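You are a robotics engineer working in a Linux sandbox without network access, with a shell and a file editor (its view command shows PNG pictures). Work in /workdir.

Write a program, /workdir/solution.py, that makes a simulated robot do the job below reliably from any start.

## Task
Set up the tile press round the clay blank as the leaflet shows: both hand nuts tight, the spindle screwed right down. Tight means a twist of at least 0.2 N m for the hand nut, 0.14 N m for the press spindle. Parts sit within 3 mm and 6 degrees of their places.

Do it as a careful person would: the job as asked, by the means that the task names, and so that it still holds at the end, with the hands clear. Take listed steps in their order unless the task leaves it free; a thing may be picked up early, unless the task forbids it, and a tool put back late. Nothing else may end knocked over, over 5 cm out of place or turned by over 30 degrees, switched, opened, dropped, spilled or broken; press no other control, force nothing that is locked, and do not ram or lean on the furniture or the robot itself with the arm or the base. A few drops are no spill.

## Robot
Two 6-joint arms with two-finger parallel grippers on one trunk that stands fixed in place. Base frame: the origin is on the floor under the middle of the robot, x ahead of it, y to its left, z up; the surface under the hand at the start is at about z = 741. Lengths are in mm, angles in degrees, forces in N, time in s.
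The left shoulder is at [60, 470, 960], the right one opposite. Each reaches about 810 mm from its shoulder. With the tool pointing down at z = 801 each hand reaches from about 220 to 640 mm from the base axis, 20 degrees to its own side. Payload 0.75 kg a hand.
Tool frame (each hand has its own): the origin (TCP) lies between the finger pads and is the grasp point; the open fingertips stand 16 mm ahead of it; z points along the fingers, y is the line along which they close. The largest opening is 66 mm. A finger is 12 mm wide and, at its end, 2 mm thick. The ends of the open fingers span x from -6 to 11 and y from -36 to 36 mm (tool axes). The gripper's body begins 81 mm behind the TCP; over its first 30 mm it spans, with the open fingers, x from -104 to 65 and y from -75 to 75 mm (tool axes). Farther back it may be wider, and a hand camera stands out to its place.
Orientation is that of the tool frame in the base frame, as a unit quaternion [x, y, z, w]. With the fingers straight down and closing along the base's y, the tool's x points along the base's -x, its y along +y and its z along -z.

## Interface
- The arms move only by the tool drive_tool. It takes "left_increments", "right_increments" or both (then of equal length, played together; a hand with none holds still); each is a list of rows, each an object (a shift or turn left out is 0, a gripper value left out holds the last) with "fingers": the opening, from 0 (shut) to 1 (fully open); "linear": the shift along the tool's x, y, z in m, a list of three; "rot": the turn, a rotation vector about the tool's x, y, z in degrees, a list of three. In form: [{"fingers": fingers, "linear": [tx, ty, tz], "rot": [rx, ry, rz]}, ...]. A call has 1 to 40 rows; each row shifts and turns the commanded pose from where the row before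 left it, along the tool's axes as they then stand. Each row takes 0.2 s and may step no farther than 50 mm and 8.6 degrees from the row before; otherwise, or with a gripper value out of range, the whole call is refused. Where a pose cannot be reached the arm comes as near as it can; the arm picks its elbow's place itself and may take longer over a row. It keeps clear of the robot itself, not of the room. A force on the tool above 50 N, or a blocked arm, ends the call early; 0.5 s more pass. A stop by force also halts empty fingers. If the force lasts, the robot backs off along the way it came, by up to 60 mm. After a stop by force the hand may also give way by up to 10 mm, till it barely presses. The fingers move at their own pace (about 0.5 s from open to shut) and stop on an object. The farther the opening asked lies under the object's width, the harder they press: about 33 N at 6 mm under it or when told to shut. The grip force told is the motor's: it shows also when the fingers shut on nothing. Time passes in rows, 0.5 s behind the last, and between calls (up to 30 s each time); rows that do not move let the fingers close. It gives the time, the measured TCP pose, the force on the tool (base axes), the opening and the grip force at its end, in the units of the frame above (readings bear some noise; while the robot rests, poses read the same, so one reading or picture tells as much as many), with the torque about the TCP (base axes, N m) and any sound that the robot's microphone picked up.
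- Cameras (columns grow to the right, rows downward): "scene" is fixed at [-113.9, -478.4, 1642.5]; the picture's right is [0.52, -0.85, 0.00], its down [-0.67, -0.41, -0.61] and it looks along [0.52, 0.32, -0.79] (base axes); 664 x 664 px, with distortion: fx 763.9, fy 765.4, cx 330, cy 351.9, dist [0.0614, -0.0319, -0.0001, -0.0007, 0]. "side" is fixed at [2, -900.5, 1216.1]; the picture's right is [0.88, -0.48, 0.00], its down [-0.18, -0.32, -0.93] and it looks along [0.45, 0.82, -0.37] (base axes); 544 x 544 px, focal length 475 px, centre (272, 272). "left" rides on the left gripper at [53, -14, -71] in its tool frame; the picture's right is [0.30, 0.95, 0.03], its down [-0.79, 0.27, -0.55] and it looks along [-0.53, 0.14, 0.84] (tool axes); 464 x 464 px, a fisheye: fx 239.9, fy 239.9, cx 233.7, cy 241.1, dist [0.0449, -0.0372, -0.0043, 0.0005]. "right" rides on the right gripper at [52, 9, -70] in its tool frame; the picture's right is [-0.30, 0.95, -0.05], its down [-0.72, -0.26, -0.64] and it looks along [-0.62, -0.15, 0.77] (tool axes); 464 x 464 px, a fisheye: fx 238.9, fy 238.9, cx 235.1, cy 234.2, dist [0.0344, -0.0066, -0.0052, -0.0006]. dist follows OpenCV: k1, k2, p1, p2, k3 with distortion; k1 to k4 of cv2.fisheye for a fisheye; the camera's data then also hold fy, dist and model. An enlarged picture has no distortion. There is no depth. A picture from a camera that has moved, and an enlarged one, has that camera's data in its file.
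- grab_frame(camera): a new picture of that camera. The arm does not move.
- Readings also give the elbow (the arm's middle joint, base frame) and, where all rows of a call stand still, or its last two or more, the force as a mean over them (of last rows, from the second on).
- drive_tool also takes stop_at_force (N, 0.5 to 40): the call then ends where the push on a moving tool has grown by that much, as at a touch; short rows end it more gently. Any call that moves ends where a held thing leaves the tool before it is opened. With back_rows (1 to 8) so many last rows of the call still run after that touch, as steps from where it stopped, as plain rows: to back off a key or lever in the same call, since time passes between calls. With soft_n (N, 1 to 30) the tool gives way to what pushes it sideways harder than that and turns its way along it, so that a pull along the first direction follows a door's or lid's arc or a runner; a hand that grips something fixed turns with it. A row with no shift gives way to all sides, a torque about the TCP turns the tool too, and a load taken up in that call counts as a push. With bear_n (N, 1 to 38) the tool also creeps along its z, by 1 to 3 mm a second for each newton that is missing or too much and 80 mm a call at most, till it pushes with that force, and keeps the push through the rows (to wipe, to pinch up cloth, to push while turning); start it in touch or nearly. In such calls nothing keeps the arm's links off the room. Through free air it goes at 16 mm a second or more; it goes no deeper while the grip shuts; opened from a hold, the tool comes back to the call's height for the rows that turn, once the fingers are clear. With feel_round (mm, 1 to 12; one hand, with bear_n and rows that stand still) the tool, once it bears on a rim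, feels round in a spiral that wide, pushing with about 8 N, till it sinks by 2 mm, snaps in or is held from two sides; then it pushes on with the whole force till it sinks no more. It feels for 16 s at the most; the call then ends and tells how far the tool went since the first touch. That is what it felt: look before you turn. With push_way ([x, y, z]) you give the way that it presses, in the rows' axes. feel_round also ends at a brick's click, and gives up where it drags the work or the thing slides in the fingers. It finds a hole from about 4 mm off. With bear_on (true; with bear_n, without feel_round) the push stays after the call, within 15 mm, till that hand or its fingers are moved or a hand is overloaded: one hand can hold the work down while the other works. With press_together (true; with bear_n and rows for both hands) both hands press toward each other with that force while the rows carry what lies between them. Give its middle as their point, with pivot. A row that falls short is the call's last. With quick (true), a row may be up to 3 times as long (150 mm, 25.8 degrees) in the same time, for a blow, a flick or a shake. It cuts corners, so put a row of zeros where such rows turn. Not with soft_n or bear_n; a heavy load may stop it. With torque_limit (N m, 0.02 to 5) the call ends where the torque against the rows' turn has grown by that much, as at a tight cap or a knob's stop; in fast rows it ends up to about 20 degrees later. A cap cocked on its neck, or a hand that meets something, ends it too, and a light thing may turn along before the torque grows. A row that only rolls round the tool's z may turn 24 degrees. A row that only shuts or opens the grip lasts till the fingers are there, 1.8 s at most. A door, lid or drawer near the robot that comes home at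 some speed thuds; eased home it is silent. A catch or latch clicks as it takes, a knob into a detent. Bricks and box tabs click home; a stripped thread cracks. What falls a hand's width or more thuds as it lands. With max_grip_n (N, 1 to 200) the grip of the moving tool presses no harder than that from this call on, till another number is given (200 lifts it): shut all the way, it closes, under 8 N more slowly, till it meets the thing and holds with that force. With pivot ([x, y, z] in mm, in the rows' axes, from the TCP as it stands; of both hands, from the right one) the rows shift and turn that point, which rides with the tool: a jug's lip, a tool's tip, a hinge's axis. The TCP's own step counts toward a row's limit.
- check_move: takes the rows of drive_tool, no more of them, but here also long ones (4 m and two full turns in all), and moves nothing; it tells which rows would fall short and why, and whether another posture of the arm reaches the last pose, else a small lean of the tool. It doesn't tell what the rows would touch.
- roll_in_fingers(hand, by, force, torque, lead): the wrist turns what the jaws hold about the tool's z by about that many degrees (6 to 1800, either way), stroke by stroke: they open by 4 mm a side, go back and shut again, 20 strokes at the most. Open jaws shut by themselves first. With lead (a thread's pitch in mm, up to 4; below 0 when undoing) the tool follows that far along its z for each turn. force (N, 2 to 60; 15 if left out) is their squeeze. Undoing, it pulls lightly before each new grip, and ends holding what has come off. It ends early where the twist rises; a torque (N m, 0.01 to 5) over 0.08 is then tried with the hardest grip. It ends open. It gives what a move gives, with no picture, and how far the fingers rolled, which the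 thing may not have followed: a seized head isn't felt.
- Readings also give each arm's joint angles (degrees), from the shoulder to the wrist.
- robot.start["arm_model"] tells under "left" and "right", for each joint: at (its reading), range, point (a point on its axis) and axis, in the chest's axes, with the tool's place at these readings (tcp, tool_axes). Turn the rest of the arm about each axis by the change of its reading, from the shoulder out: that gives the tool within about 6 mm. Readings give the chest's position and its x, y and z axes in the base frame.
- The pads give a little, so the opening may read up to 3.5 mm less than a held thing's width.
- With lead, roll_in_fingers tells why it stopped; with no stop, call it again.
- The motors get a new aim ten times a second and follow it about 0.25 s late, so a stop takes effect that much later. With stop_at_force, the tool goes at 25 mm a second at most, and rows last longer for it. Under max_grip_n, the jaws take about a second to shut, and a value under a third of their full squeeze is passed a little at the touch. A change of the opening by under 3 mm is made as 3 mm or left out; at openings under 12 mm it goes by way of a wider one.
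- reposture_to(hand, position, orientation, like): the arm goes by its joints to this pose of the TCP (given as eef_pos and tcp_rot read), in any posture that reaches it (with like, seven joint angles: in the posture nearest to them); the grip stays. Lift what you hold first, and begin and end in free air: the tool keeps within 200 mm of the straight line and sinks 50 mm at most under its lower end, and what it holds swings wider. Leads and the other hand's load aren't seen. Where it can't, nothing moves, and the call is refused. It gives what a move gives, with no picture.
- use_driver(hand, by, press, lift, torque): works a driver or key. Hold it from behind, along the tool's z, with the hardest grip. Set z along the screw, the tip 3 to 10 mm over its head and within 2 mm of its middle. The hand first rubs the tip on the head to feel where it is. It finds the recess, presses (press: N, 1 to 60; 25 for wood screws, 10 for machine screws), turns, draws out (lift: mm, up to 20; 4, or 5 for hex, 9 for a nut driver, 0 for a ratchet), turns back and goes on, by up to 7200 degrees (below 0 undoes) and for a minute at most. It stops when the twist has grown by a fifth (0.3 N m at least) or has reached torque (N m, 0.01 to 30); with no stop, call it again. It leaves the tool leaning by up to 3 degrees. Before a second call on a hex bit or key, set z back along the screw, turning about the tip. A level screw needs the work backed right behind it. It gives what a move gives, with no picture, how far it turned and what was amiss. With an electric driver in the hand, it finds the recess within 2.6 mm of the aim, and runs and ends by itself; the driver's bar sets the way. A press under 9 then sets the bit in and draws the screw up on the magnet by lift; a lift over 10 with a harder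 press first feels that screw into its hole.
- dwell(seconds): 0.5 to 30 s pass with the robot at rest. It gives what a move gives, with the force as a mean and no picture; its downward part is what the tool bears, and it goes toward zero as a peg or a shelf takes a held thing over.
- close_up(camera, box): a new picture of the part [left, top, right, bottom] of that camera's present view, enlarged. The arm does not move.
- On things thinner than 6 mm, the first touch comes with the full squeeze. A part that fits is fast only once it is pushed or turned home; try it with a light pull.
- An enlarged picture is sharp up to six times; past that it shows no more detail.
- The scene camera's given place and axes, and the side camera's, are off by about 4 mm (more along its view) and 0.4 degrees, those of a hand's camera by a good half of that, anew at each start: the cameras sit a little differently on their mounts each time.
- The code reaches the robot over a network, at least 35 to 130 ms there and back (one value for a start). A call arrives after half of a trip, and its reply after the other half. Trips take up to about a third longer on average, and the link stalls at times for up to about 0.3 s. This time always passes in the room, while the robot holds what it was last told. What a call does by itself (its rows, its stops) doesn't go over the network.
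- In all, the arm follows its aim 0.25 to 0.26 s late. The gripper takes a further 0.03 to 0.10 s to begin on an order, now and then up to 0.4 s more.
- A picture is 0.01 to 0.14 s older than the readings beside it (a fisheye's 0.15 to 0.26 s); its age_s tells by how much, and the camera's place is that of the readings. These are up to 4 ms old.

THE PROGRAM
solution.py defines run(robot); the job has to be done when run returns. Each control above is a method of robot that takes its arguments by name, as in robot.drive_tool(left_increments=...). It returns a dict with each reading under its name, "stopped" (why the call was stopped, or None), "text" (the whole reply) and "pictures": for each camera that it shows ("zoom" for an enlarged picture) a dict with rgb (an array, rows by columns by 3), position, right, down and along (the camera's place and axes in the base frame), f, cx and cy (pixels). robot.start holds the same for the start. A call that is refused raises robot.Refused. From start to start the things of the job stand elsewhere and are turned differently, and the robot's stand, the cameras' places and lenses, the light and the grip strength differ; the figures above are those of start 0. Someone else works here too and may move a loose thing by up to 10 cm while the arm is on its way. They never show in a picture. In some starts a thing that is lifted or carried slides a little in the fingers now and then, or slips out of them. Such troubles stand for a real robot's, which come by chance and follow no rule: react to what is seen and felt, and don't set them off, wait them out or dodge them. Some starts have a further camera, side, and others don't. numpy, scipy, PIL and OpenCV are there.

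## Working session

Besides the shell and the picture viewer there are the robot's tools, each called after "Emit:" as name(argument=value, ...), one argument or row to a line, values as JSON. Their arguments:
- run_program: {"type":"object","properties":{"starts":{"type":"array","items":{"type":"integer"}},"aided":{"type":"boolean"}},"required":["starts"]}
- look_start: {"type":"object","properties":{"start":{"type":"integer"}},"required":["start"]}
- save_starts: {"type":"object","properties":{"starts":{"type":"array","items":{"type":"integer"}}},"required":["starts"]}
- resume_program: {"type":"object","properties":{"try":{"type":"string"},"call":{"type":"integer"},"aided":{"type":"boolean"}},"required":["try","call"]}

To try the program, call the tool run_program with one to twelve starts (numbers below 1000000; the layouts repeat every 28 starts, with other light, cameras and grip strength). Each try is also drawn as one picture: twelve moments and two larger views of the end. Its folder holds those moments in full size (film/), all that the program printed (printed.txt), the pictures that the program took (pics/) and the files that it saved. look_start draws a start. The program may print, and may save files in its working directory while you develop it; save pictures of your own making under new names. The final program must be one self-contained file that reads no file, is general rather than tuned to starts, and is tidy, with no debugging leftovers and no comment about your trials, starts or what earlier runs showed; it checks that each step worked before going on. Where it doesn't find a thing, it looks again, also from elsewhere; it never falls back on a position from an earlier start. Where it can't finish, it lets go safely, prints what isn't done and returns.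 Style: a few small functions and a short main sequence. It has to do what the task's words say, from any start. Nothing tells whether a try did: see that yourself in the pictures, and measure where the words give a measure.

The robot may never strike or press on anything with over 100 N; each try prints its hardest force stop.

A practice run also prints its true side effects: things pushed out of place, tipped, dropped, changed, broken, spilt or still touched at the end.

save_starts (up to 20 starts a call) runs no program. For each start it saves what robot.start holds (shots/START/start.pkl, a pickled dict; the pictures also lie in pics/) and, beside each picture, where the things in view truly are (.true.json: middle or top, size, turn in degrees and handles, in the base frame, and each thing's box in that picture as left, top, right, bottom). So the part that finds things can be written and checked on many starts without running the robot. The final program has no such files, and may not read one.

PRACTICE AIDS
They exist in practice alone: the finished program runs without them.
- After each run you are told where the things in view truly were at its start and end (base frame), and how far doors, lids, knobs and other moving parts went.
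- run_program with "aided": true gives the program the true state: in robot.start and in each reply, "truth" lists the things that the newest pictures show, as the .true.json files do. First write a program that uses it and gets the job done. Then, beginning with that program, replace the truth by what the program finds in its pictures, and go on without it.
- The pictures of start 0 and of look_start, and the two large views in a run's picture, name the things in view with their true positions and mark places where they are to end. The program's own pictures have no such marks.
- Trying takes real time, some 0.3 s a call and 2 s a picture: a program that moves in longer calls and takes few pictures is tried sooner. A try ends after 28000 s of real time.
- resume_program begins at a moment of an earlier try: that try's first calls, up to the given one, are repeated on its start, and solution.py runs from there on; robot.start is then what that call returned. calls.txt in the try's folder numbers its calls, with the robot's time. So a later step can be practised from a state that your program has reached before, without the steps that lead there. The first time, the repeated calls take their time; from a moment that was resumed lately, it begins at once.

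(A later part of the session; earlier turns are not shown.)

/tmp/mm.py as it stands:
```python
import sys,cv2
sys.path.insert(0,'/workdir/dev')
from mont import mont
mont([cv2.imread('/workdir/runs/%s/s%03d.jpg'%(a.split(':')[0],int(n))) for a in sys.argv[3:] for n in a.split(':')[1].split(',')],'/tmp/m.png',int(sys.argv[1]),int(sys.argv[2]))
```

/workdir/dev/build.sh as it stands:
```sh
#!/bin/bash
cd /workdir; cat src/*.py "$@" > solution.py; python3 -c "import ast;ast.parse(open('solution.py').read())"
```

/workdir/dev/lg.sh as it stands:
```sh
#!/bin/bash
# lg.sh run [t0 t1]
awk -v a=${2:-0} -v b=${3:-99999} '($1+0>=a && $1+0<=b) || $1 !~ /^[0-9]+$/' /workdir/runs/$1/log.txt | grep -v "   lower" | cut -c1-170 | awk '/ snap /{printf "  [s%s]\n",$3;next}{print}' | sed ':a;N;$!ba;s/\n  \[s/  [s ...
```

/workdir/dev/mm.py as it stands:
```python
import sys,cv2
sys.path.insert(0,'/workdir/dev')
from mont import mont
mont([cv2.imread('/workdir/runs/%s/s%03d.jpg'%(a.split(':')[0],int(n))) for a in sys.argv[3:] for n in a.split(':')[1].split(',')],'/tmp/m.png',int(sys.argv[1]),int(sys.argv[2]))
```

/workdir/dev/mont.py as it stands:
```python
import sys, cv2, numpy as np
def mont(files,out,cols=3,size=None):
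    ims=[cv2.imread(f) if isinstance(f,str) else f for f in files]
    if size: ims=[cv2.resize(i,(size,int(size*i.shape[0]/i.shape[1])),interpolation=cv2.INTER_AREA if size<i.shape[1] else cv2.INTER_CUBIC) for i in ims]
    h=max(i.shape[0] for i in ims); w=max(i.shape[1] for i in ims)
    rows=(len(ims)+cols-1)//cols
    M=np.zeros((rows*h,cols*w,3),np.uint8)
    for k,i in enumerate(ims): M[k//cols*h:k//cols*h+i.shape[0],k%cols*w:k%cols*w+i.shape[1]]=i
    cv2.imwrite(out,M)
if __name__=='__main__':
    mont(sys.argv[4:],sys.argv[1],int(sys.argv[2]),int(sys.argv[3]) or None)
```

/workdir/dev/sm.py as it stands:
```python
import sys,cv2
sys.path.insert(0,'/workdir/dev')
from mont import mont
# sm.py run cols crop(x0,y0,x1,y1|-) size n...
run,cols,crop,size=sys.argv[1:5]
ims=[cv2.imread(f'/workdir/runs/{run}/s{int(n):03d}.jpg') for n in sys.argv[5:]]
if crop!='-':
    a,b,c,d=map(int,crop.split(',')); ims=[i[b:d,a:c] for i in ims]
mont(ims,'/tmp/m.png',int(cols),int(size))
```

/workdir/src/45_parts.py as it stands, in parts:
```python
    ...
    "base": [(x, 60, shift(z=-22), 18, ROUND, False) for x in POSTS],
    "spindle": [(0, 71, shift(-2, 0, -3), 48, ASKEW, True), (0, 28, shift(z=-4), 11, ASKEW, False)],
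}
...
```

```bash
cd /workdir && dev/lg.sh 048_start182 | grep -n -B12 -A8 "blocked" | cut -c1-220 | head -60; echo; dev/lg.sh 048_start181 | grep -n -B14 -A10 "TROUBLE" | cut -c1-200 | head -70; python dev/sm.py 048_start182 3 - 480 134 135 138
```

```text
142-493 gripped 31.5 31.8 33.2
143-501 hold crossbar 0.88 [ 0.1 -0.12 0.21 -0.33 -0.19 -0.14] 0.88 [ 0.1 -0.12 0.21 -0.33 -0.19 -0.14] [s68]
144-501 locate base 0.76 [ 1.7 -0.77 -0.09 0.04 0.21 1.34] [s69]
145-505 lined 28.32 [-0.4 0.29 35.42 0.21 -0.22 0.12] [ 0.8 -0.6 -2.3]
146-509 felt {'seconds': np.float64(3.778348480000001)} [ 0.59 -0.92 24.8 -0.02 -0.6 -0.08] [-0.5 0.1 2.1] 
147-510 locate base 0.71 [-0.12 -0.44 0.23 0.09 0.03 0.07] [s70]
148-510 seen [ 1.31 -1.06 24.47 -0.04 -0.51 -0.14]
149-513 felt {'feel_round': 4} [ 1.11 -1.21 19.34 -0.09 -0.37 0.1 ] [-2.3 -1.7 -0.8] the right tool went : [0.0, 0.0, -5.2] / row 1 (right hand): SANK
150-514 locate base 0.66 [ 0.52 -0.25 0.09 -0.04 -0.05 0.21] [s71]
151-514 seen [ 1.32 -0.82 19.24 -0.04 -0.42 -0.1 ]
152-518 hold crossbar 0.48 [ 0.51 -0.05 0.01 0.18 -0.26 0.54] 0.83 [-0.55 -0.15 0.38 0.04 -4.92 0.19] [s72]
153-518 locate base 0.47 [-1.2 -5.13 0.4 -0.01 -0.13 -0.6 ] [s73]
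154:520 TROUBLE the right arm was stopped: stopped in row 4 (right hand): the arm was blocked; the commanded pose is now the measured one
155-528 hold crossbar 0.87 [ 0.13 0.05 0.09 0.07 0.94 -0.4 ] 0.87 [ 0.13 0.05 0.09 0.07 0.94 -0.4 ] [s74]
156-535 locate crossbar 0.85 [ 0.77 3.54 1.41 0.09 0.01 -0.18] [s75]
157-550 search crossbar 170 [ 0.11 0.86 90.02 0.13 179.97 0.4 90.16 0.38 0.09 0.78 0.06 0.01] [s76]
158-550 plan crossbar 0.35 now 0.17 direct 0.35 arm 1 goal [385.58 37.34 831.99] lean 24.91 24.95 w 31.8
159-564 locate crossbar 0.87 [-0.49 -1.1 0.7 0.15 0.12 -0.09] [s77]
160-567 locate crossbar 0.9 [-0.01 0.02 0.27 0. 0.01 0.04] [s78]
161-571 locate crossbar 0.89 [ 0.14 -0.03 0.08 -0.12 -0.06 -0. ] [s79]
162-571 pick crossbar off [ 0.29 1.16 1.5 -0.06 -0.33 -0.2 ]

231-1007 locate nut 0.74 [-0.25 -0.33 0.45 0.02 -0.01 -0.21] [s108]
232-1007 pick nut off [ 0.32 -0.43 1.33 0.13 -0.13 0.39]
233-1008 gripped 25.9 26.8 33.0
234-1014 hold nut 0.74 [-0.07 0.21 -0.18 0.03 -0.41 -0.23] 0.74 [-0.07 0.21 -0.18 0.03 -0.41 -0.23] [s109]
235-1014 locate base 0.82 [-0.67 -0.12 -0.07 -0.15 0.15 0.05] [s110]
236-1020 lined 5.32 [ 0.69 -0.16 11.98 -0.12 -0.02 0.22] [ 0.5 -0.7 1.5]
237-1023 felt {'seconds': np.float64(2.0094018219076926)} [ 0.54 -0.52 2.97 -0.12 -0.02 0.23] [-0.8 0.7 1.4] 
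238-1024 locate base 0.83 [ 0.35 -0.41 0.16 -0.16 -0.27 -0.08] [s111]
239-1024 seen [ 0.41 -0.51 2.74 -0.53 -0.07 0.31]
240-1042 felt {'feel_round': 4} [-0.25 -2.14 0.17 -0.82 -1.16 -1.3 ] [-5.8 -3.2 11.4] the left tool went : [-0.8, 1.1, -0.3]
241-1043 locate base 0.82 [ 0.38 0.03 -0.48 -0.15 -0.35 0.13] [s112]
242-1043 seen [-0.11 -1.53 0.52 -1.2 -1.19 -1.43]
243-1047 locate base 0.65 [-1.85 1.27 -0.16 0.31 0.64 0.2 ] [s113]
244-1047 mounted nut 0.17 [-0.81 0.92 -0.69 -0.08 -0.05 0.29] [s114]
245:1047 TROUBLE the nut does not sit in its place
246-1059 locate base 0.74 [ 0.02 -0.04 -0.19 0.07 -0.12 0.12] [s115]
247-1059 locate base 0.83 [ 0.6 0.6 0.42 0.08 -0.02 0.14] [s116]
248-1059 search nut 170 [ 0.01 0.73 89.99 0.43 179.99 0.14 0.22 0.01] [s117]
249-1059 plan nut 0.41 now 0.41 direct 0.41 arm 0 goal [539.49 302.42 847.13] lean 5.01 4.91 w 26.8
250-1067 locate nut 0.73 [-0.18 0.27 -0.3 -0.01 -0.03 0.37] [s118]
251-1071 locate nut 0.76 [-0.13 -0.18 0.69 -0.01 -0. 0.04] [s119]
252-1073 locate nut 0.75 [-0.25 -0.04 0.21 -0.01 -0. 0.2 ] [s120]
253-1073 pick nut off [-0.36 0.1 -0.04 0.26 -0.09 0.06]
254-1074 gripped 25.9 26.8 33.1
255-1080 hold nut 0.76 [ 0.01 0.21 -0.2 0.11 -0.44 -0.44] 0.76 [ 0.01 0.21 -0.2 0.11 -0.44 -0.44] [s121]
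```

View /tmp/m.png

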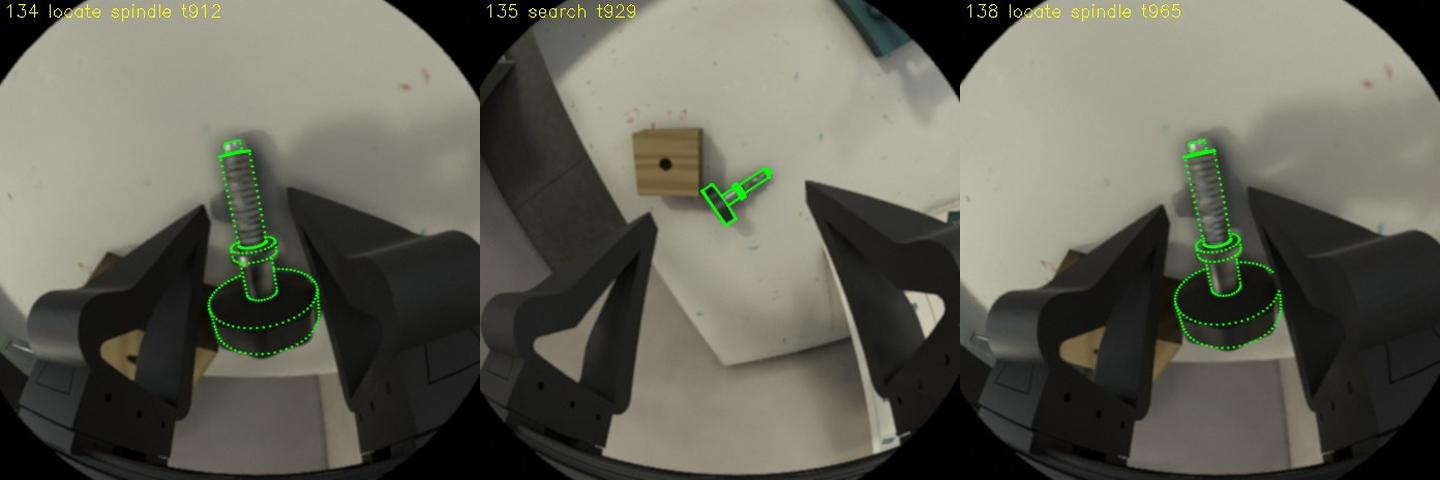

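```bash
cd /workdir && grep -n '"spindle": \[(0, 71' old/final_045.py; grep -h -E "gripped [0-9.]+ 10\.[0-9]+" runs/04[2-8]*/log.txt | awk '{print $3}' | tr '\n' ' '; cat src/88_press.py src/90_main.py
```

```text
614:    "spindle": [(0, 71, shift(-2, 0, -3), 48, ASKEW, True), (0, 32, shift(z=-4), 11, ASKEW, False)],
9.6 9.8 16.6 10.1 10.0 15.3 10.5 13.1 

# ---------------------------------------------------------------- putting parts into the press

CLAY_DROP, AMPLE_TWIST, FULL_TWIST = 13.7, 0.34, 0.4
# A thread's pitch, the part's height once it is screwed down, and the twist in N m at which it is tight.
THREADS = {"nut": (1.25, 111.3, 0.2), "spindle": (1.5, 74.5, 0.14)}


def seat_costs(bench, part, places, depth):
    """How awkward each grasp is at these places in the press. The camera is to see the base and the spindle's tip,
    the punch wants an upright hand, and the elbow is to stay bent: a stretched arm jerks."""
    grasps, _, firm = part.grasps(bench.arms[0])
    tools = places[:, None] @ grasps
    outward = np.maximum(tools[:, None, :, 0, 0] * np.sign(places[0, 0, 3]), 0)
    aslant = abs(np.degrees(np.arcsin(grasps[:, 2, 0])) + 22) * (part.kind == "spindle")
    aslant += np.maximum(leaning(grasps) - 22, 0) * (part.kind == "punch")
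    above = (bench.base.frame @ shift(z=depth + 10) @ tools).reshape(-1, 4, 4)
    elbows = np.stack([arm.solve(above)[:, 2].reshape(len(places), -1) for arm in bench.arms], 1)
    stretch = np.interp(elbows, (30, 45, 60), (3, 0.8, 0))
    return grasp_costs(bench, part, bench.base.frame @ places) + NEVER * ~firm + 0.3 * outward + 0.1 * aslant + stretch


def press_home(bench, arm, place, depth, gently):
    """Lets the load down into its fit; where it lands on the rim, feels round for the fit, unless it is to be done gently.
    Tells whether it went in."""
    home = min(3.5, 0.3 * depth)
    for reach, options in [(0, {"seconds": depth / 13 + 1.6})] + [(12, {"feel_round": 4})] * (not gently):
        arm.bear(3.5 if gently else 5, **options)
        log("felt", options, gap(inv(bench.base.frame) @ arm.tool() @ arm.hold, place), arm.value("ft_force"), DEBUG["said"](arm))  #DEV
        bench.locate(arm.look(), bench.base, reach)
        miss = gap(inv(bench.base.frame) @ arm.tool() @ arm.hold, place)
        log("seen", miss)  #DEV
        if miss[2] < home and norm(miss[:2]) < 8:
            return True
        home = np.clip(miss[2] - 2, home, 4.5)
    return False


def insert(bench, arm, place, depth):
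    """Brings the load down to its place in the press, through a fit that begins depth above it.
    It aims a little short, since the soft arm stretches as it presses; the last attempts aim to either side.
    The punch is tried gently at first, so as not to shove the mould and the clay off their middle."""
    def goal(height):
        return bench.base.frame @ shift(z=height) @ place @ inv(arm.hold)

    inward = unit((arm.shoulder - goal(0)[:3, 3]) * [1, 1, 0])
    bench.travel(arm, goal(depth + 25))
    for short in (0.7, 0, 3.3, -2.7):
        if not measure_hold(arm):
            raise Trouble(f"the {arm.load.kind} has shifted in the fingers")
        bench.watch_press(arm.look())
        arm.lower(pose(short * inward) @ goal(depth + 6), 0.7)
        log("lined", depth, gap(inv(bench.base.frame) @ arm.tool() @ arm.hold, place), arm.value("ft_force"))  #DEV
        if arm.load.kind == "clay":
            fingertips = apply(goal(0), arm.hand_points(40))[:, 2].min()
            return arm.line(goal(bench.all("mould")[0].points[:, 2].max() + 2 - fingertips), 4)
        if press_home(bench, arm, place, depth, arm.load.kind == "punch" and abs(short) < 1):
            return
        arm.rise(goal(depth + 25)[2, 3] - arm.tool()[2, 3], 5)
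    raise Trouble(f"the {arm.load.kind} does not go in")


def handier_way(bench, pin):
    """The pose of a pin with that end for its top from which a hand can take it more easily."""
    ways = [pin.frame, pin.frame @ pose(2 * pin.shape.middle) @ spin(180, Y)]
    costs = grasp_costs(bench, pin, ways) + np.interp(leaning(pin.grasps(bench.arms[0])[0]), (45, 60, 65), (0, 0.5, 4))
    return ways[costs.min((1, 2)).argmin()]


def mount(bench, part, x, z, entry):
    """Puts a part in its place in the press. The fingers can't follow the clay into the mould: it slides the last bit."""
    seats = pose(bench.scale * (X * x + Z * z)) @ np.array(part.twins)
    drop = bench.scale * CLAY_DROP * (part.kind == "clay")
    places, depth = shift(z=drop) @ seats, bench.scale * (entry - z) - drop
    fell_in, goal = norm(apply(bench.base.frame @ seats[0], part.shape.middle) - part.middle) < 6, 0
    if part.kind == "pin" and tilt(part.frame) > 30:
        part.frame = handier_way(bench, part)
    if not fell_in:
        arm, goal = fetch(bench, part, bench.base.frame @ places, seat_costs(bench, part, places, depth))
        against_post = pose(bench.scale * (X * x + Z * entry)) @ spin(36 * np.sign(x), Y)
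        part.berths = [seats[goal]] + [against_post] * (part.kind == "pin")
        insert(bench, arm, places[goal], depth)
        let_go(arm)
    part.place, part.frame = seats[goal], bench.base.frame @ seats[goal]


def nearer_hand(bench, part):
    return min(bench.arms, key=lambda arm: norm(arm.tool()[:3, 3] - part.middle))


def check_seat(bench, part):
    """Looks whether a part sits in its place in the press."""
    view = nearer_hand(bench, part).look()
    bench.locate(view, bench.base, 6)
    frame, score = fit([view], part.alone, part.frame, (2, 2, 3, 2, 2, 10), 3, bench.solids([part]))
    log("mounted", part.kind, score, gap(frame, part.frame))  #DEV
    snap("mounted", view, (part.alone, frame, bench.solids([part])))  #DEV
    if score < 0.5 * SURE or norm(gap(frame, part.frame)[:2]) > 4:
        part.place = None
        raise Trouble(f"the {part.kind} does not sit in its place")


def true_place(bench, view, part):
    """A part's place in the press, by the base's own edges alone."""
    bench.watch_press(view)
    return fit([view], bench.base.alone, bench.base.frame, (3, 3, 3, 1, 1, 3), 2, bench.solids([bench.base]))[0] @ part.place


def red_offset(view, punch, place):
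    """How far the red of the punch, at the height of the mould's rim, is seen to be off this place."""
    grid = apply(place, ground_grid((-32, -32), (32, 32), 0.25, 5 * punch.scale))
    rgb, seen = view.colours(grid)
    red = np.log((rgb[..., 0] + 30.0) / (rgb[..., 1] + 30.0))
    covered = hidden(grid.reshape(-1, 3), view.eye, placed(punch.shape.solids, place), 0).reshape(red.shape)
    red = np.tanh(6 * red - 3 * np.median(red[seen & covered]) - 3 * np.median(red[seen & ~covered])) * seen
    match = cv2.matchTemplate(np.float32(red), np.float32(covered[20:-20, 20:-20]), cv2.TM_CCORR)
    return place[:2, :2] @ np.subtract(np.unravel_index(match.argmax(), match.shape), 20) * 0.25


def centre_punch(bench, punch):
    """Brings the punch, which has play with the mould, onto the middle by shutting the fingers round it there."""
    arm = nearer_hand(bench, punch)
    grasps, widths, _ = punch.grasps(arm)
    for tolerance in (1.3, 1.5, 1.8, 2.4):
        view = arm.look()
        off = red_offset(view, punch, true_place(bench, view, punch))
        log("OFF", arm.side, off)  #DEV
        snap("off", view, (punch.alone, punch.frame, bench.solids([punch])))  #DEV
        if norm(off) < tolerance:
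            return
        costs = grasp_costs(bench, punch, [punch.frame])[0] - 3 * abs((punch.frame @ grasps)[:, :2, 1] @ unit(off))
        side, number = np.unravel_index(costs.argmin(), costs.shape)
        arm = bench.arms[side]
        arm.grip(opening_for(widths[number]))
        bench.travel(arm, shift(z=45) @ punch.frame @ grasps[number])
        arm.lower(true_place(bench, arm.look(), punch) @ grasps[number], 0.5)
        arm.grip(0, 14)
        let_go(arm)
    raise Trouble("the punch does not come onto the middle")


# ---------------------------------------------------------------- screwing

def wound_back(arm, part):
    """The upright grasp on a nut or knob that leaves the wrist the longest stroke."""
    grasp = shift(z=GRIPS[part.kind][0][1] * part.scale) @ DOWN @ shift(-0.5, 0, -TIP[2, 3])
    return min((twin @ grasp for twin in part.twins), key=lambda way: (arm.solve(part.frame @ way)[5] - LOW_STOP[5] - 25) % 360)


def take_knob(bench, arm, part):
    """Winds the wrist back and sets the open fingers round a nut or knob on its thread."""
    grasp = wound_back(arm, part)
    arm.roll(arm.solve(part.frame @ grasp)[5] - arm.joints()[5])
    view = arm.look()
    bench.watch_press(view, 0)
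    frame = fit([view], part.alone, part.frame, (1, 1, 1, 0.3, 0.3, 15), 3)[0]
    log("knob", gap(frame, part.frame), "hand", gap(arm.tool(), frame @ grasp))  #DEV
    snap("knob", view, (part.alone, frame, []))  #DEV
    if norm(gap(frame @ grasp, arm.tool())[:3] * [1, 1, 0.7]) > 2:
        arm.lower(frame @ grasp, 1.8)


def stroke(arm):
    """Turns what is between the fingers: lightly while it runs free, then firmly and step by step, till the twist is
    full or falls off as the fingers slip. Gives the highest twist felt."""
    if arm.grip(0, 14) < 15:
        raise Trouble("the fingers hold nothing to turn")
    if arm.roll(HIGH_STOP[5] - 8 - arm.joints()[5], torque_limit=0.12):
        return 0.0
    log("stop", arm.joints()[5], arm.value("wrist_torque"), DEBUG["said"](arm))  #DEV
    arm.grip(0)
    twists = [0.0]
    while max(twists) < FULL_TWIST and len(twists) < 12 and arm.joints()[5] < HIGH_STOP[5] - 3:
        arm.roll(3)
        twists.append(arm.value("wrist_torque")[2])
        if max(twists) - twists[-1] > np.clip(AMPLE_TWIST - max(twists), 0, 0.1):
            break
    log("twists", np.array(twists), arm.value("opening"), DEBUG["said"](arm))  #DEV
    return max(twists)


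def screw(bench, part):
    """Turns a nut or the spindle down its thread till it is tight."""
    pitch, seat, tight = THREADS[part.kind]
    arm = min(bench.arms, key=lambda arm: norm(arm.shoulder - part.middle))
    opening, twist = GRIPS[part.kind][0][3] * part.scale + 15, 0.0
    arm.grip(opening)
    bench.travel(arm, shift(z=30) @ part.frame @ wound_back(arm, part))
    bench.watch_press(arm.look())
    for _ in range(15):
        take_knob(bench, arm, part)
        before, earlier = arm.joints()[5], twist
        twist = stroke(arm)
        turned, left = arm.joints()[5] - before, part.place[2, 3] - seat * part.scale
        log("stroke", turned, left, twist, arm.value("wrist_torque"), arm.value("ft_force"), arm.value("opening"))  #DEV
        part.place = shift(z=-min(pitch * turned / 360, left)) @ part.place @ spin(-turned)
        part.frame = bench.base.frame @ part.place
        arm.grip(opening)
        if left < 4 and (twist > AMPLE_TWIST or min(twist, earlier) > tight + 0.07):
            return arm.rise(35)
    raise Trouble(f"the {part.kind} does not get tight")


# ---------------------------------------------------------------- the job

# The leaflet's steps: the part, its place along the base, its height there, and the height at which its fit begins.
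STEPS = ([("pin", x, PIN_FOOT, PLATE_TOP) for x in HOLES]
         + [("die", 0, 20.8, 53.5), ("mould", 0, 30, 53.5), ("clay", 0, 34, 50), ("punch", 0, 45, 50)]
         + [("crossbar", 0, POST_TOP, STUD_TOP)] + [("nut", x, 119, STUD_TOP) for x in POSTS] + [("spindle", 0, 84.6, 115)])


def assemble(bench, part, *seat):
    """Does one step of the leaflet, or what is left of it."""
    if part.place is None:
        mount(bench, part, *seat)
    check_seat(bench, part)
    if part.kind == "punch":
        centre_punch(bench, part)
    if part.kind in THREADS:
        screw(bench, part)


def run(robot):
    bench, steps = Bench(robot), list(STEPS)
    DEBUG.get("begin", lambda b: None)(bench)  #DEV
    try:
        bench.survey()
        DEBUG["mark"](bench, "survey")  #DEV
        bring_base_within_reach(bench)
        while steps:
            kind, *seat = steps[0]
            DEBUG["mark"](bench, f"step {len(STEPS) - len(steps)} {kind}")  #DEV
            persist(assemble, bench, next(part for part in bench.all(kind) if part.place is None), *seat)
            steps.pop(0)
        print("The press is set up.")
    except (Trouble, Lost, ValueError, robot.Refused) as trouble:
        print(f"Given up, as {trouble}. Not done: {', '.join(step[0] for step in steps)}.")
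        log("GIVEN UP", __import__("traceback").format_exc())  #DEV
    for arm in sorted(bench.arms, key=lambda arm: arm.tool()[2, 3]):
        with suppress(Trouble, robot.Refused):
            empty_hand(bench, arm)
            bench.travel(arm, arm.rest_pose())
```

```bash
cd /workdir && grep -E -B9 -A6 "gripped (13.1|16.6) 10\.[0-9]+" runs/04[2-8]*/log.txt | grep -v "  lower" | cut -c6-190 | tr -s ' '; grep -E "gripped [0-9.]+ 10\.[0-9]+|plan spindle.* w 10" runs/04[0-8]*/log.txt | cut -c6-150| tr -s ' '
```

```text
044_start155/log.txt-975 snap 138
044_start155/log.txt-979 locate spindle 0.53 [ 0.47 -0.6 -1.11 -0.02 0.02 0.7 ]
044_start155/log.txt-979 snap 139
044_start155/log.txt-983 locate spindle 0.49 [ 0.11 0.12 0.21 -0.04 0.05 0.03]
044_start155/log.txt-983 snap 140
044_start155/log.txt-983 pick spindle off [ 0.06 0.28 0.65 -0.15 -0.08 0.21]
044_start155/log.txt:984 gripped 16.6 10.6 33.0
044_start155/log.txt-984 TROUBLE the fingers did not get hold of the spindle
044_start155/log.txt-1000 search spindle 170 [ 72.95 0.52 179.93 0.28 91.13 0.14 180. 0. ]
044_start155/log.txt-1000 snap 141
044_start155/log.txt-1000 plan spindle 3.19 now 0.86 direct 1000.31 arm 1 via [320. -98.59 747.23] lean 26.57 26.53 w 10.6
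044_start155/log.txt-1032 locate spindle 0.71 [-0.06 0.93 -1.18 -0.03 0.03 0.65]
044_start155/log.txt-1032 snap 142

048_start200/log.txt-896 snap 129
048_start200/log.txt-899 locate spindle 0.53 [ 0.39 -0.07 0.29 -0. -0. -0.07]
048_start200/log.txt-899 snap 130
048_start200/log.txt-905 locate spindle 0.52 [ 0.57 0.45 0.13 0.01 0.04 -0.69]
048_start200/log.txt-905 snap 131
048_start200/log.txt-905 pick spindle off [ 0.91 -0.1 -2.18 0. -0.13 -0.39]
048_start200/log.txt:906 gripped 13.1 10.35 31.3
048_start200/log.txt-912 hold spindle 0.37 [-0.33 -0.05 0. -0.08 -0.04 0.47] 0.37 [-0.33 -0.05 0. -0.08 -0.04 0.47]
048_start200/log.txt-912 snap 132
048_start200/log.txt-919 locate spindle 0.35 [-3.46 3.42 0.48 -0.01 -0. -3.21]
048_start200/log.txt-919 snap 133
048_start200/log.txt-919 TROUBLE the spindle did not stay where it was laid
040_start116/log.txt:977 plan spindle 3.27 now 0.8 direct 7.83 arm 1 via [ 314.23 -130.57 736.78] lean 14.56 14.55 w 10.38
040_start116/log.txt:1011 gripped 9.7 10.38 32.9
041_start125/log.txt:1213 plan spindle 13.35 now 10.15 direct 1000.31 arm 1 via [ 355.56 -140.24 733.17] lean 44.2 44.22 w 10.62
041_start125/log.txt:1470 plan spindle 4.13 now 1.44 direct 1000.31 arm 1 via [ 380. -171.48 733.17] lean 35.2 35.26 w 10.62
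041_start125/log.txt:1524 gripped 10.1 10.62 33.5
042_start135/log.txt:780 plan spindle 2.92 now 0.4 direct 7.47 arm 1 via [ 314.16 -259.19 732.11] lean 3.04 3.0 w 10.31
042_start135/log.txt:814 gripped 9.6 10.31 32.6
043_start144/log.txt:896 plan spindle 3.05 now 0.82 direct 8.36 arm 1 via [ 427.79 -149.19 738.74] lean 14.57 14.55 w 10.36
043_start144/log.txt:927 gripped 9.8 10.36 31.7
044_start153/log.txt:1498 plan spindle 10.91 now 7.57 direct 1000.31 arm 1 via [ 380. -216.59 734.93] lean 43.22 43.21 w 10.65
044_start153/log.txt:1554 plan spindle 13.63 now 10.31 direct 1000.31 arm 1 via [ 370.53 -185.34 734.93] lean 44.21 44.22 w 10.65
044_start155/log.txt:954 plan spindle 3.19 now 1.07 direct 1000.31 arm 1 via [ 383.2 -331.53 747.23] lean 7.03 7.0 w 10.6
044_start155/log.txt:984 gripped 16.6 10.6 33.0
044_start155/log.txt:1000 plan spindle 3.19 now 0.86 direct 1000.31 arm 1 via [320. -98.59 747.23] lean 26.57 26.53 w 10.6
044_start155/log.txt:1040 gripped 10.1 10.6 33.0
048_start181/log.txt:1402 plan spindle 11.99 now 8.72 direct 1000.31 arm 1 via [ 370.54 -155.31 733.99] lean 45.64 45.64 w 10.64
048_start181/log.txt:1447 gripped 10.0 10.64 33.0
048_start182/log.txt:879 plan spindle 2.41 now 0.3 direct 5.65 arm 1 via [ 389.71 -113.75 738.47] lean 3.08 3.0 w 10.93
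048_start182/log.txt:913 gripped 15.3 10.93 33.0
048_start182/log.txt:929 plan spindle 2.41 now 0.3 direct 5.66 arm 1 via [ 404.71 -113.75 738.47] lean 1.89 2.0 w 10.93
048_start182/log.txt:966 gripped 10.5 10.93 32.8
048_start200/log.txt:876 plan spindle 3.57 now 0.96 direct 9.07 arm 1 via [ 259.22 -132.23 737.14] lean 30.29 30.3 w 10.35
048_start200/log.txt:906 gripped 13.1 10.35 31.3
```

```bash
cd /workdir && python dev/mm.py 3 480 048_start200:131,132,133 048_start182:139 044_start155:140,145
```

```text
(no output)
```

View /tmp/m.png

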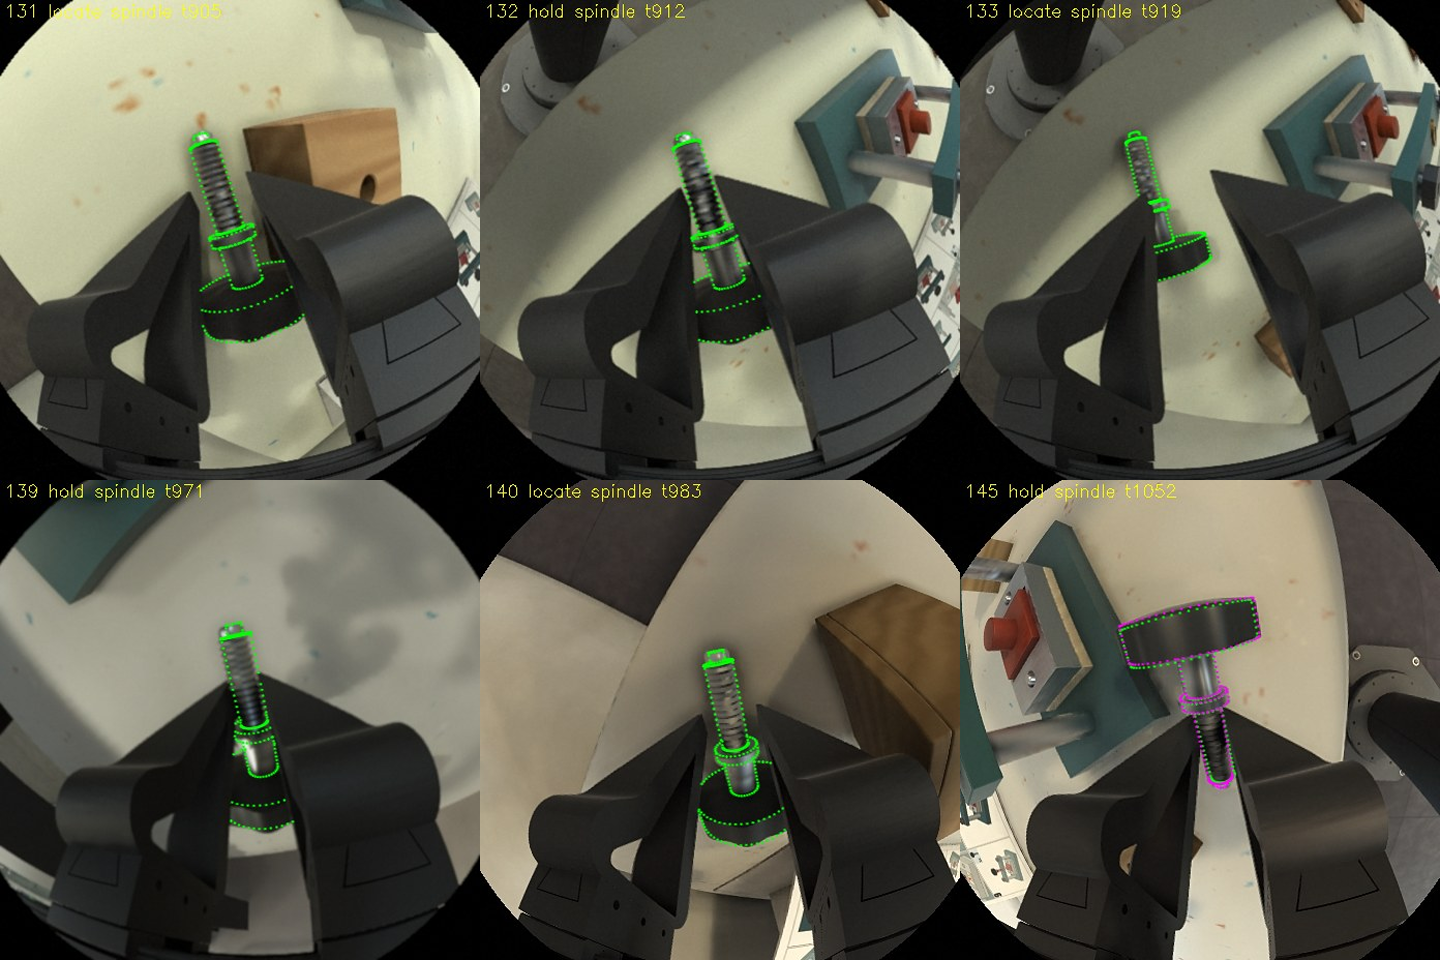

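```bash
cd /workdir && sed -i 's/(0, 28, shift(z=-4), 11, ASKEW, False)/(0, 25, shift(z=-4), 11, ASKEW, False)/' src/45_parts.py && grep -n "ASKEW, False" src/45_parts.py && dev/final.sh && dev/build.sh dev/hooks.py && df -h /workdir | tail -1
```

```text
56:    "spindle": [(0, 71, shift(-2, 0, -3), 48, ASKEW, True), (0, 25, shift(z=-4), 11, ASKEW, False)],
1900 lines; longest 132
leftovers []
unused set()
undefined set()
long calibrate_arms 26
unused in visible {'eye', 'blockers'}
/dev/vda        252G   17G   65G  21% /
```

Emit:
run_program(
  starts=[183,187,188,189,190,191,192,193,194],
)

```text
start 183: the program ran to its end; ended at 1244 s after 773 calls; force stops 0; side effects: none; picture: runs/049_start183/film.png
truly, at the start (base frame, mm): press base middle [575.0, -120.0, 804.0], turned 108.0 degrees; guide pin middle [404.0, -12.0, 771.0], turned 143.0 degrees; guide pin middle [376.0, -39.0, 771.0], turned 166.0 degrees; flower die middle [413.0, -156.0, 750.0], turned 121.0 degrees; tile mould middle [528.0, 103.0, 753.0], turned 104.0 degrees; clay blank middle [415.0, 152.0, 749.0], turned 37.0 degrees; square punch middle [302.0, -317.0, 757.0], turned 62.0 degrees; press crossbar middle [304.0, 7.0, 753.0], turned 86.0 degrees; hand nut middle [388.0, -281.0, 751.0], turned -173.0 degrees; hand nut middle [320.0, -184.0, 751.0], turned -124.0 degrees; press spindle middle [659.0, -379.0, 759.0], turned -140.0 degrees; pin holder middle [390.0, -26.0, 753.0], turned -135.0 degrees; spindle holder middle [601.0, -339.0, 778.0], turned -120.0 degrees
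truly, at the end (base frame, mm): press base middle [448.0, -210.0, 804.0], turned 111.0 degrees; guide pin middle [435.0, -177.0, 774.0], turned -180.0 degrees; guide pin middle [461.0, -245.0, 774.0], turned 23.0 degrees; flower die middle [448.0, -211.0, 771.0], turned -69.0 degrees; tile mould middle [448.0, -211.0, 783.0], turned -69.0 degrees; clay blank middle [448.0, -210.0, 783.0], turned -159.0 degrees; square punch middle [448.0, -210.0, 802.0], turned 21.0 degrees; press crossbar middle [448.0, -211.0, 847.0], turned 111.0 degrees; hand nut middle [475.0, -278.0, 861.0], turned 1.0 degrees; hand nut middle [422.0, -143.0, 861.0], turned -43.0 degrees; press spindle middle [448.0, -211.0, 854.0], turned -101.0 degrees; folded orange t-shirt middle [491.0, 414.0, 773.0]; folded orange t-shirt middle [483.0, 411.0, 753.0]
The press is set up.

start 187: the program ran to its end; ended at 1092 s after 670 calls; force stops 0; side effects: none; picture: runs/049_start187/film.png
truly, at the start (base frame, mm): press base middle [430.0, -3.0, 793.0], turned -87.0 degrees; guide pin middle [381.0, 230.0, 759.0], turned 30.0 degrees; guide pin middle [390.0, 192.0, 759.0], turned -161.0 degrees; flower die middle [570.0, 61.0, 738.0], turned 3.0 degrees; tile mould middle [533.0, 188.0, 742.0], turned -48.0 degrees; clay blank middle [262.0, 156.0, 737.0], turned -65.0 degrees; square punch middle [540.0, -63.0, 746.0], turned -134.0 degrees; press crossbar middle [347.0, -69.0, 741.0], turned 96.0 degrees; hand nut middle [319.0, -207.0, 740.0], turned 14.0 degrees; hand nut middle [263.0, -190.0, 740.0], turned 16.0 degrees; press spindle middle [527.0, -288.0, 747.0], turned 140.0 degrees; pin holder middle [385.0, 211.0, 742.0], turned -77.0 degrees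; spindle holder middle [561.0, -241.0, 751.0], turned -77.0 degrees
truly, at the end (base frame, mm): press base middle [347.0, -18.0, 793.0], turned -134.0 degrees; guide pin middle [321.0, -45.0, 762.0], turned -145.0 degrees; guide pin middle [373.0, 8.0, 762.0], turned 168.0 degrees; flower die middle [346.0, -19.0, 760.0], turned -134.0 degrees; tile mould middle [347.0, -19.0, 772.0], turned -135.0 degrees; clay blank middle [347.0, -20.0, 771.0], turned -44.0 degrees; square punch middle [347.0, -18.0, 790.0], turned -45.0 degrees; press crossbar middle [347.0, -18.0, 836.0], turned 45.0 degrees; hand nut middle [398.0, 34.0, 850.0], turned -13.0 degrees; hand nut middle [296.0, -71.0, 850.0], turned 169.0 degrees; press spindle middle [347.0, -18.0, 844.0], turned -157.0 degrees; folded orange t-shirt middle [367.0, 565.0, 761.0]; folded orange t-shirt middle [364.0, 557.0, 742.0]; pin holder middle [385.0, 213.0, 742.0], turned -77.0 degrees
The press is set up.

start 188: the program ran to its end; ended at 946 s after 585 calls; force stops 0; side effects: none; picture: runs/049_start188/film.png
truly, at the start (base frame, mm): press base middle [454.0, 22.0, 806.0], turned 118.0 degrees; guide pin middle [372.0, 314.0, 773.0], turned -133.0 degrees; guide pin middle [378.0, 277.0, 773.0], turned -178.0 degrees; flower die middle [329.0, 400.0, 753.0], turned 26.0 degrees; tile mould middle [563.0, 355.0, 756.0], turned 67.0 degrees; clay blank middle [259.0, 323.0, 752.0], turned -87.0 degrees; square punch middle [590.0, 39.0, 760.0], turned -52.0 degrees; press crossbar middle [321.0, 17.0, 756.0], turned -87.0 degrees; hand nut middle [320.0, -113.0, 755.0], turned 80.0 degrees; hand nut middle [298.0, -179.0, 755.0], turned 9.0 degrees; press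 spindle middle [401.0, -151.0, 762.0], turned -117.0 degrees; pin holder middle [375.0, 296.0, 756.0], turned -81.0 degrees; spindle holder middle [538.0, -191.0, 766.0], turned -108.0 degrees
truly, at the end (base frame, mm): press base middle [388.0, 139.0, 806.0], turned 119.0 degrees; guide pin middle [371.0, 171.0, 776.0], turned 98.0 degrees; guide pin middle [405.0, 108.0, 776.0], turned -127.0 degrees; flower die middle [388.0, 139.0, 774.0], turned -62.0 degrees; tile mould middle [388.0, 139.0, 786.0], turned 118.0 degrees; clay blank middle [388.0, 138.0, 785.0], turned -152.0 degrees; square punch middle [388.0, 139.0, 804.0], turned 29.0 degrees; press crossbar middle [388.0, 139.0, 848.0], turned -61.0 degrees; hand nut middle [422.0, 77.0, 861.0], turned -71.0 degrees; hand nut middle [353.0, 201.0, 861.0], turned -25.0 degrees; press spindle middle [388.0, 139.0, 855.0], turned -33.0 degrees; folded orange t-shirt middle [447.0, 632.0, 777.0]; folded orange t-shirt middle [446.0, 623.0, 757.0]; pin holder middle [373.0, 296.0, 756.0], turned -80.0 degrees
The press is set up.

start 189: the program ran to its end; ended at 965 s after 599 calls; force stops 0; side effects: none; picture: runs/049_start189/film.png
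truly, at the start (base frame, mm): press base middle [479.0, -19.0, 792.0], turned -76.0 degrees; guide pin middle [415.0, 211.0, 759.0], turned 47.0 degrees; guide pin middle [416.0, 173.0, 759.0], turned 45.0 degrees; flower die middle [578.0, 136.0, 739.0], turned 139.0 degrees; tile mould middle [564.0, 377.0, 743.0], turned -6.0 degrees; clay blank middle [568.0, -141.0, 739.0], turned 23.0 degrees; square punch middle [395.0, -127.0, 746.0], turned 152.0 degrees; press crossbar middle [320.0, -84.0, 742.0], turned 92.0 degrees; hand nut middle [319.0, 290.0, 741.0], turned -135.0 degrees; hand nut middle [387.0, -270.0, 741.0], turned -107.0 degrees; press spindle middle [630.0, -23.0, 748.0], turned 46.0 degrees; pin holder middle [416.0, 192.0, 743.0], turned -89.0 degrees; folded orange t-shirt middle [409.0, 578.0, 763.0]; folded orange t-shirt middle [408.0, 569.0, 743.0]; spindle holder middle [546.0, -265.0, 752.0], turned -46.0 degrees
truly, at the end (base frame, mm): press base middle [357.0, 93.0, 792.0], turned -52.0 degrees; guide pin middle [336.0, 121.0, 762.0], turned 117.0 degrees; guide pin middle [379.0, 65.0, 762.0], turned 140.0 degrees; flower die middle [358.0, 93.0, 760.0], turned 128.0 degrees; tile mould middle [358.0, 94.0, 772.0], turned -52.0 degrees; clay blank middle [357.0, 94.0, 771.0], turned 38.0 degrees; square punch middle [358.0, 93.0, 789.0], turned 128.0 degrees; press crossbar middle [356.0, 93.0, 833.0], turned -52.0 degrees; hand nut middle [314.0, 148.0, 846.0], turned 57.0 degrees; hand nut middle [400.0, 38.0, 846.0], turned 176.0 degrees; press spindle middle [356.0, 93.0, 840.0], turned 73.0 degrees; folded orange t-shirt middle [409.0, 578.0, 763.0]; folded orange t-shirt middle [408.0, 569.0, 743.0]
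Trying again, as the mould is not where it was.
The press is set up.

start 190: the program ran to its end; ended at 902 s after 584 calls; force stops 0; side effects: none; picture: runs/049_start190/film.png
truly, at the start (base frame, mm): press base middle [455.0, 226.0, 793.0], turned -173.0 degrees; guide pin middle [293.0, 312.0, 761.0], turned 85.0 degrees; guide pin middle [302.0, 276.0, 761.0], turned 60.0 degrees; flower die middle [455.0, 369.0, 741.0], turned -138.0 degrees; tile mould middle [648.0, 172.0, 744.0], turned 94.0 degrees; clay blank middle [314.0, 502.0, 740.0], turned 67.0 degrees; square punch middle [433.0, -83.0, 748.0], turned 10.0 degrees; press crossbar middle [282.0, -14.0, 743.0], turned 91.0 degrees; hand nut middle [301.0, 196.0, 742.0], turned 74.0 degrees; hand nut middle [341.0, 81.0, 742.0], turned -37.0 degrees; press spindle middle [475.0, 59.0, 749.0], turned -94.0 degrees; spindle holder middle [554.0, -57.0, 753.0], turned -88.0 degrees; pin holder middle [298.0, 294.0, 744.0], turned -76.0 degrees
truly, at the end (base frame, mm): press base middle [455.0, 226.0, 793.0], turned -172.0 degrees; guide pin middle [490.0, 231.0, 764.0], turned -100.0 degrees; guide pin middle [419.0, 221.0, 764.0], turned -5.0 degrees; flower die middle [455.0, 226.0, 761.0], turned -172.0 degrees; tile mould middle [454.0, 226.0, 773.0], turned 8.0 degrees; clay blank middle [455.0, 226.0, 772.0], turned 98.0 degrees; square punch middle [453.0, 225.0, 791.0], turned 8.0 degrees; press crossbar middle [456.0, 226.0, 834.0], turned 7.0 degrees; hand nut middle [525.0, 235.0, 848.0], turned -99.0 degrees; hand nut middle [385.0, 216.0, 848.0], turned 130.0 degrees; press spindle middle [456.0, 226.0, 842.0], turned -22.0 degrees; pin holder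 middle [297.0, 294.0, 744.0], turned -76.0 degrees; folded orange t-shirt middle [458.0, 707.0, 764.0]; folded orange t-shirt middle [458.0, 699.0, 744.0]
Trying again, as the die is not where it was.
The press is set up.

start 191: the program ran to its end; ended at 1029 s after 642 calls; force stops 0; side effects: none; picture: runs/049_start191/film.png
truly, at the start (base frame, mm): press base middle [429.0, 13.0, 790.0], turned -174.0 degrees; guide pin middle [347.0, 275.0, 757.0], turned -55.0 degrees; guide pin middle [329.0, 242.0, 757.0], turned 39.0 degrees; flower die middle [499.0, 134.0, 737.0], turned 170.0 degrees; tile mould middle [543.0, 247.0, 740.0], turned 55.0 degrees; clay blank middle [284.0, -209.0, 736.0], turned 50.0 degrees; square punch middle [391.0, -83.0, 744.0], turned -52.0 degrees; press crossbar middle [270.0, 50.0, 740.0], turned -103.0 degrees; hand nut middle [273.0, 310.0, 739.0], turned 105.0 degrees; hand nut middle [332.0, -258.0, 739.0], turned -44.0 degrees; press spindle middle [391.0, -309.0, 746.0], turned -133.0 degrees; pin holder middle [338.0, 258.0, 740.0], turned -119.0 degrees; spindle holder middle [448.0, -243.0, 750.0], turned -115.0 degrees; folded orange t-shirt middle [472.0, 592.0, 761.0]
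truly, at the end (base frame, mm): press base middle [399.0, 101.0, 790.0], turned -141.0 degrees; guide pin middle [427.0, 123.0, 760.0], turned 162.0 degrees; guide pin middle [371.0, 79.0, 760.0], turned 77.0 degrees; flower die middle [399.0, 101.0, 758.0], turned 39.0 degrees; tile mould middle [399.0, 100.0, 770.0], turned 38.0 degrees; clay blank middle [399.0, 101.0, 769.0], turned -144.0 degrees; square punch middle [400.0, 101.0, 787.0], turned 38.0 degrees; press crossbar middle [399.0, 100.0, 831.0], turned 39.0 degrees; hand nut middle [344.0, 57.0, 844.0], turned -52.0 degrees; hand nut middle [453.0, 145.0, 844.0], turned -8.0 degrees; press spindle middle [399.0, 100.0, 838.0], turned 89.0 degrees; folded orange t-shirt middle [472.0, 592.0, 761.0]; folded orange t-shirt middle [464.0, 589.0, 741.0]; pin holder middle [337.0, 259.0, 740.0], turned -118.0 degrees; spindle holder middle [448.0, -243.0, 750.0], turned -115.0 degrees
The press is set up.

start 192: the program ran to its end; ended at 784 s after 461 calls; force stops 0; side effects: none; picture: runs/049_start192/film.png
truly, at the start (base frame, mm): press base middle [457.0, -77.0, 800.0], turned -85.0 degrees; guide pin middle [424.0, 122.0, 766.0], turned -99.0 degrees; guide pin middle [418.0, 83.0, 766.0], turned -99.0 degrees; flower die middle [600.0, -130.0, 745.0], turned -151.0 degrees; tile mould middle [621.0, 159.0, 748.0], turned -1.0 degrees; clay blank middle [347.0, -384.0, 744.0], turned 135.0 degrees; square punch middle [426.0, -260.0, 752.0], turned -169.0 degrees; press crossbar middle [321.0, -98.0, 748.0], turned -111.0 degrees; hand nut middle [258.0, -371.0, 747.0], turned 175.0 degrees; hand nut middle [426.0, 224.0, 747.0], turned 103.0 degrees; press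 spindle middle [613.0, -359.0, 754.0], turned 85.0 degrees; spindle holder middle [515.0, -338.0, 758.0], turned -70.0 degrees; pin holder middle [421.0, 103.0, 748.0], turned -99.0 degrees; leaflet middle [788.0, -139.0, 870.0], turned -89.0 degrees
truly, at the end (base frame, mm): press base middle [314.0, -56.0, 800.0], turned -111.0 degrees; guide pin middle [327.0, -21.0, 769.0], turned -103.0 degrees; guide pin middle [300.0, -90.0, 769.0], turned -77.0 degrees; flower die middle [314.0, -55.0, 767.0], turned 69.0 degrees; tile mould middle [313.0, -55.0, 779.0], turned -111.0 degrees; clay blank middle [313.0, -55.0, 778.0], turned 159.0 degrees; square punch middle [312.0, -54.0, 797.0], turned -111.0 degrees; press crossbar middle [249.0, -63.0, 834.0], turned -58.0 degrees; hand nut middle [258.0, -371.0, 747.0], turned 175.0 degrees; hand nut middle [426.0, 224.0, 747.0], turned 103.0 degrees; press spindle middle [613.0, -359.0, 754.0], turned 85.0 degrees; folded orange t-shirt middle [451.0, 419.0, 768.0]; folded orange t-shirt middle [445.0, 413.0, 748.0]; spindle holder middle [515.0, -338.0, 758.0], turned -70.0 degrees
Trying again, as the crossbar is not where it was.
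Trying again, as the right arm was stopped: stopped in row 3 (right hand): the held thing left the tool; the commanded pose is now the measured one.
Given up, as the crossbar is not to be found lying so that it can be used. Not done: crossbar, nut, nut, spindle.

start 193: the program ran to its end; ended at 1215 s after 732 calls; force stops 0; side effects: none; picture: runs/049_start193/film.png
truly, at the start (base frame, mm): press base middle [469.0, -118.0, 804.0], turned -17.0 degrees; guide pin middle [339.0, 152.0, 770.0], turned 53.0 degrees; guide pin middle [349.0, 115.0, 770.0], turned -58.0 degrees; flower die middle [661.0, 229.0, 749.0], turned 103.0 degrees; tile mould middle [546.0, 74.0, 753.0], turned -148.0 degrees; clay blank middle [406.0, 227.0, 749.0], turned 33.0 degrees; square punch middle [355.0, -246.0, 757.0], turned 171.0 degrees; press crossbar middle [325.0, -90.0, 752.0], turned 84.0 degrees; hand nut middle [292.0, -249.0, 751.0], turned 79.0 degrees; hand nut middle [436.0, -247.0, 751.0], turned -85.0 degrees; press spindle middle [579.0, -357.0, 759.0], turned -111.0 degrees; pin holder middle [344.0, 134.0, 753.0], turned -75.0 degrees; spindle holder middle [537.0, -294.0, 763.0], turned -50.0 degrees
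truly, at the end (base frame, mm): press base middle [333.0, -31.0, 804.0], turned -87.0 degrees; guide pin middle [332.0, 6.0, 773.0], turned -20.0 degrees; guide pin middle [336.0, -68.0, 773.0], turned 50.0 degrees; flower die middle [334.0, -32.0, 771.0], turned 93.0 degrees; tile mould middle [334.0, -31.0, 783.0], turned 93.0 degrees; clay blank middle [334.0, -29.0, 782.0], turned -177.0 degrees; square punch middle [334.0, -30.0, 801.0], turned -177.0 degrees; press crossbar middle [333.0, -32.0, 846.0], turned 93.0 degrees; hand nut middle [337.0, -104.0, 860.0], turned 131.0 degrees; hand nut middle [329.0, 41.0, 860.0], turned 173.0 degrees; press spindle middle [333.0, -32.0, 854.0], turned -148.0 degrees; folded orange t-shirt middle [454.0, 569.0, 773.0]; folded orange t-shirt middle [447.0, 565.0, 753.0]
Trying again, as the nut is not where it was.
The press is set up.

start 194: the program ran to its end; ended at 1507 s after 936 calls; force stops 0; side effects: none; picture: runs/049_start194/film.png
truly, at the start (base frame, mm): press base middle [594.0, 15.0, 806.0], turned 43.0 degrees; guide pin middle [349.0, 109.0, 774.0], turned -71.0 degrees; guide pin middle [362.0, 74.0, 774.0], turned -71.0 degrees; flower die middle [651.0, 207.0, 753.0], turned 96.0 degrees; tile mould middle [466.0, 251.0, 757.0], turned 5.0 degrees; clay blank middle [536.0, -214.0, 752.0], turned -35.0 degrees; square punch middle [387.0, -205.0, 760.0], turned 163.0 degrees; press crossbar middle [421.0, -59.0, 756.0], turned -117.0 degrees; hand nut middle [348.0, 199.0, 755.0], turned 124.0 degrees; hand nut middle [441.0, -320.0, 755.0], turned 125.0 degrees; press spindle middle [619.0, -135.0, 762.0], turned -24.0 degrees; pin holder middle [355.0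, 91.0, 757.0], turned -71.0 degrees; spindle holder middle [637.0, -241.0, 780.0], turned -29.0 degrees
truly, at the end (base frame, mm): press base middle [431.0, 239.0, 806.0], turned 109.0 degrees; guide pin middle [420.0, 272.0, 776.0], turned -163.0 degrees; guide pin middle [444.0, 205.0, 776.0], turned -38.0 degrees; flower die middle [431.0, 238.0, 774.0], turned 109.0 degrees; tile mould middle [432.0, 238.0, 786.0], turned 109.0 degrees; clay blank middle [432.0, 237.0, 785.0], turned 21.0 degrees; square punch middle [432.0, 239.0, 804.0], turned -71.0 degrees; press crossbar middle [433.0, 238.0, 847.0], turned -71.0 degrees; hand nut middle [455.0, 172.0, 861.0], turned -8.0 degrees; hand nut middle [408.0, 305.0, 861.0], turned -9.0 degrees; press spindle middle [433.0, 238.0, 855.0], turned 149.0 degrees; folded orange t-shirt middle [446.0, 500.0, 777.0]; folded orange t-shirt middle [437.0, 499.0, 757.0]
Trying again, as something has been moved where the mould is to go.
The press is set up.
```

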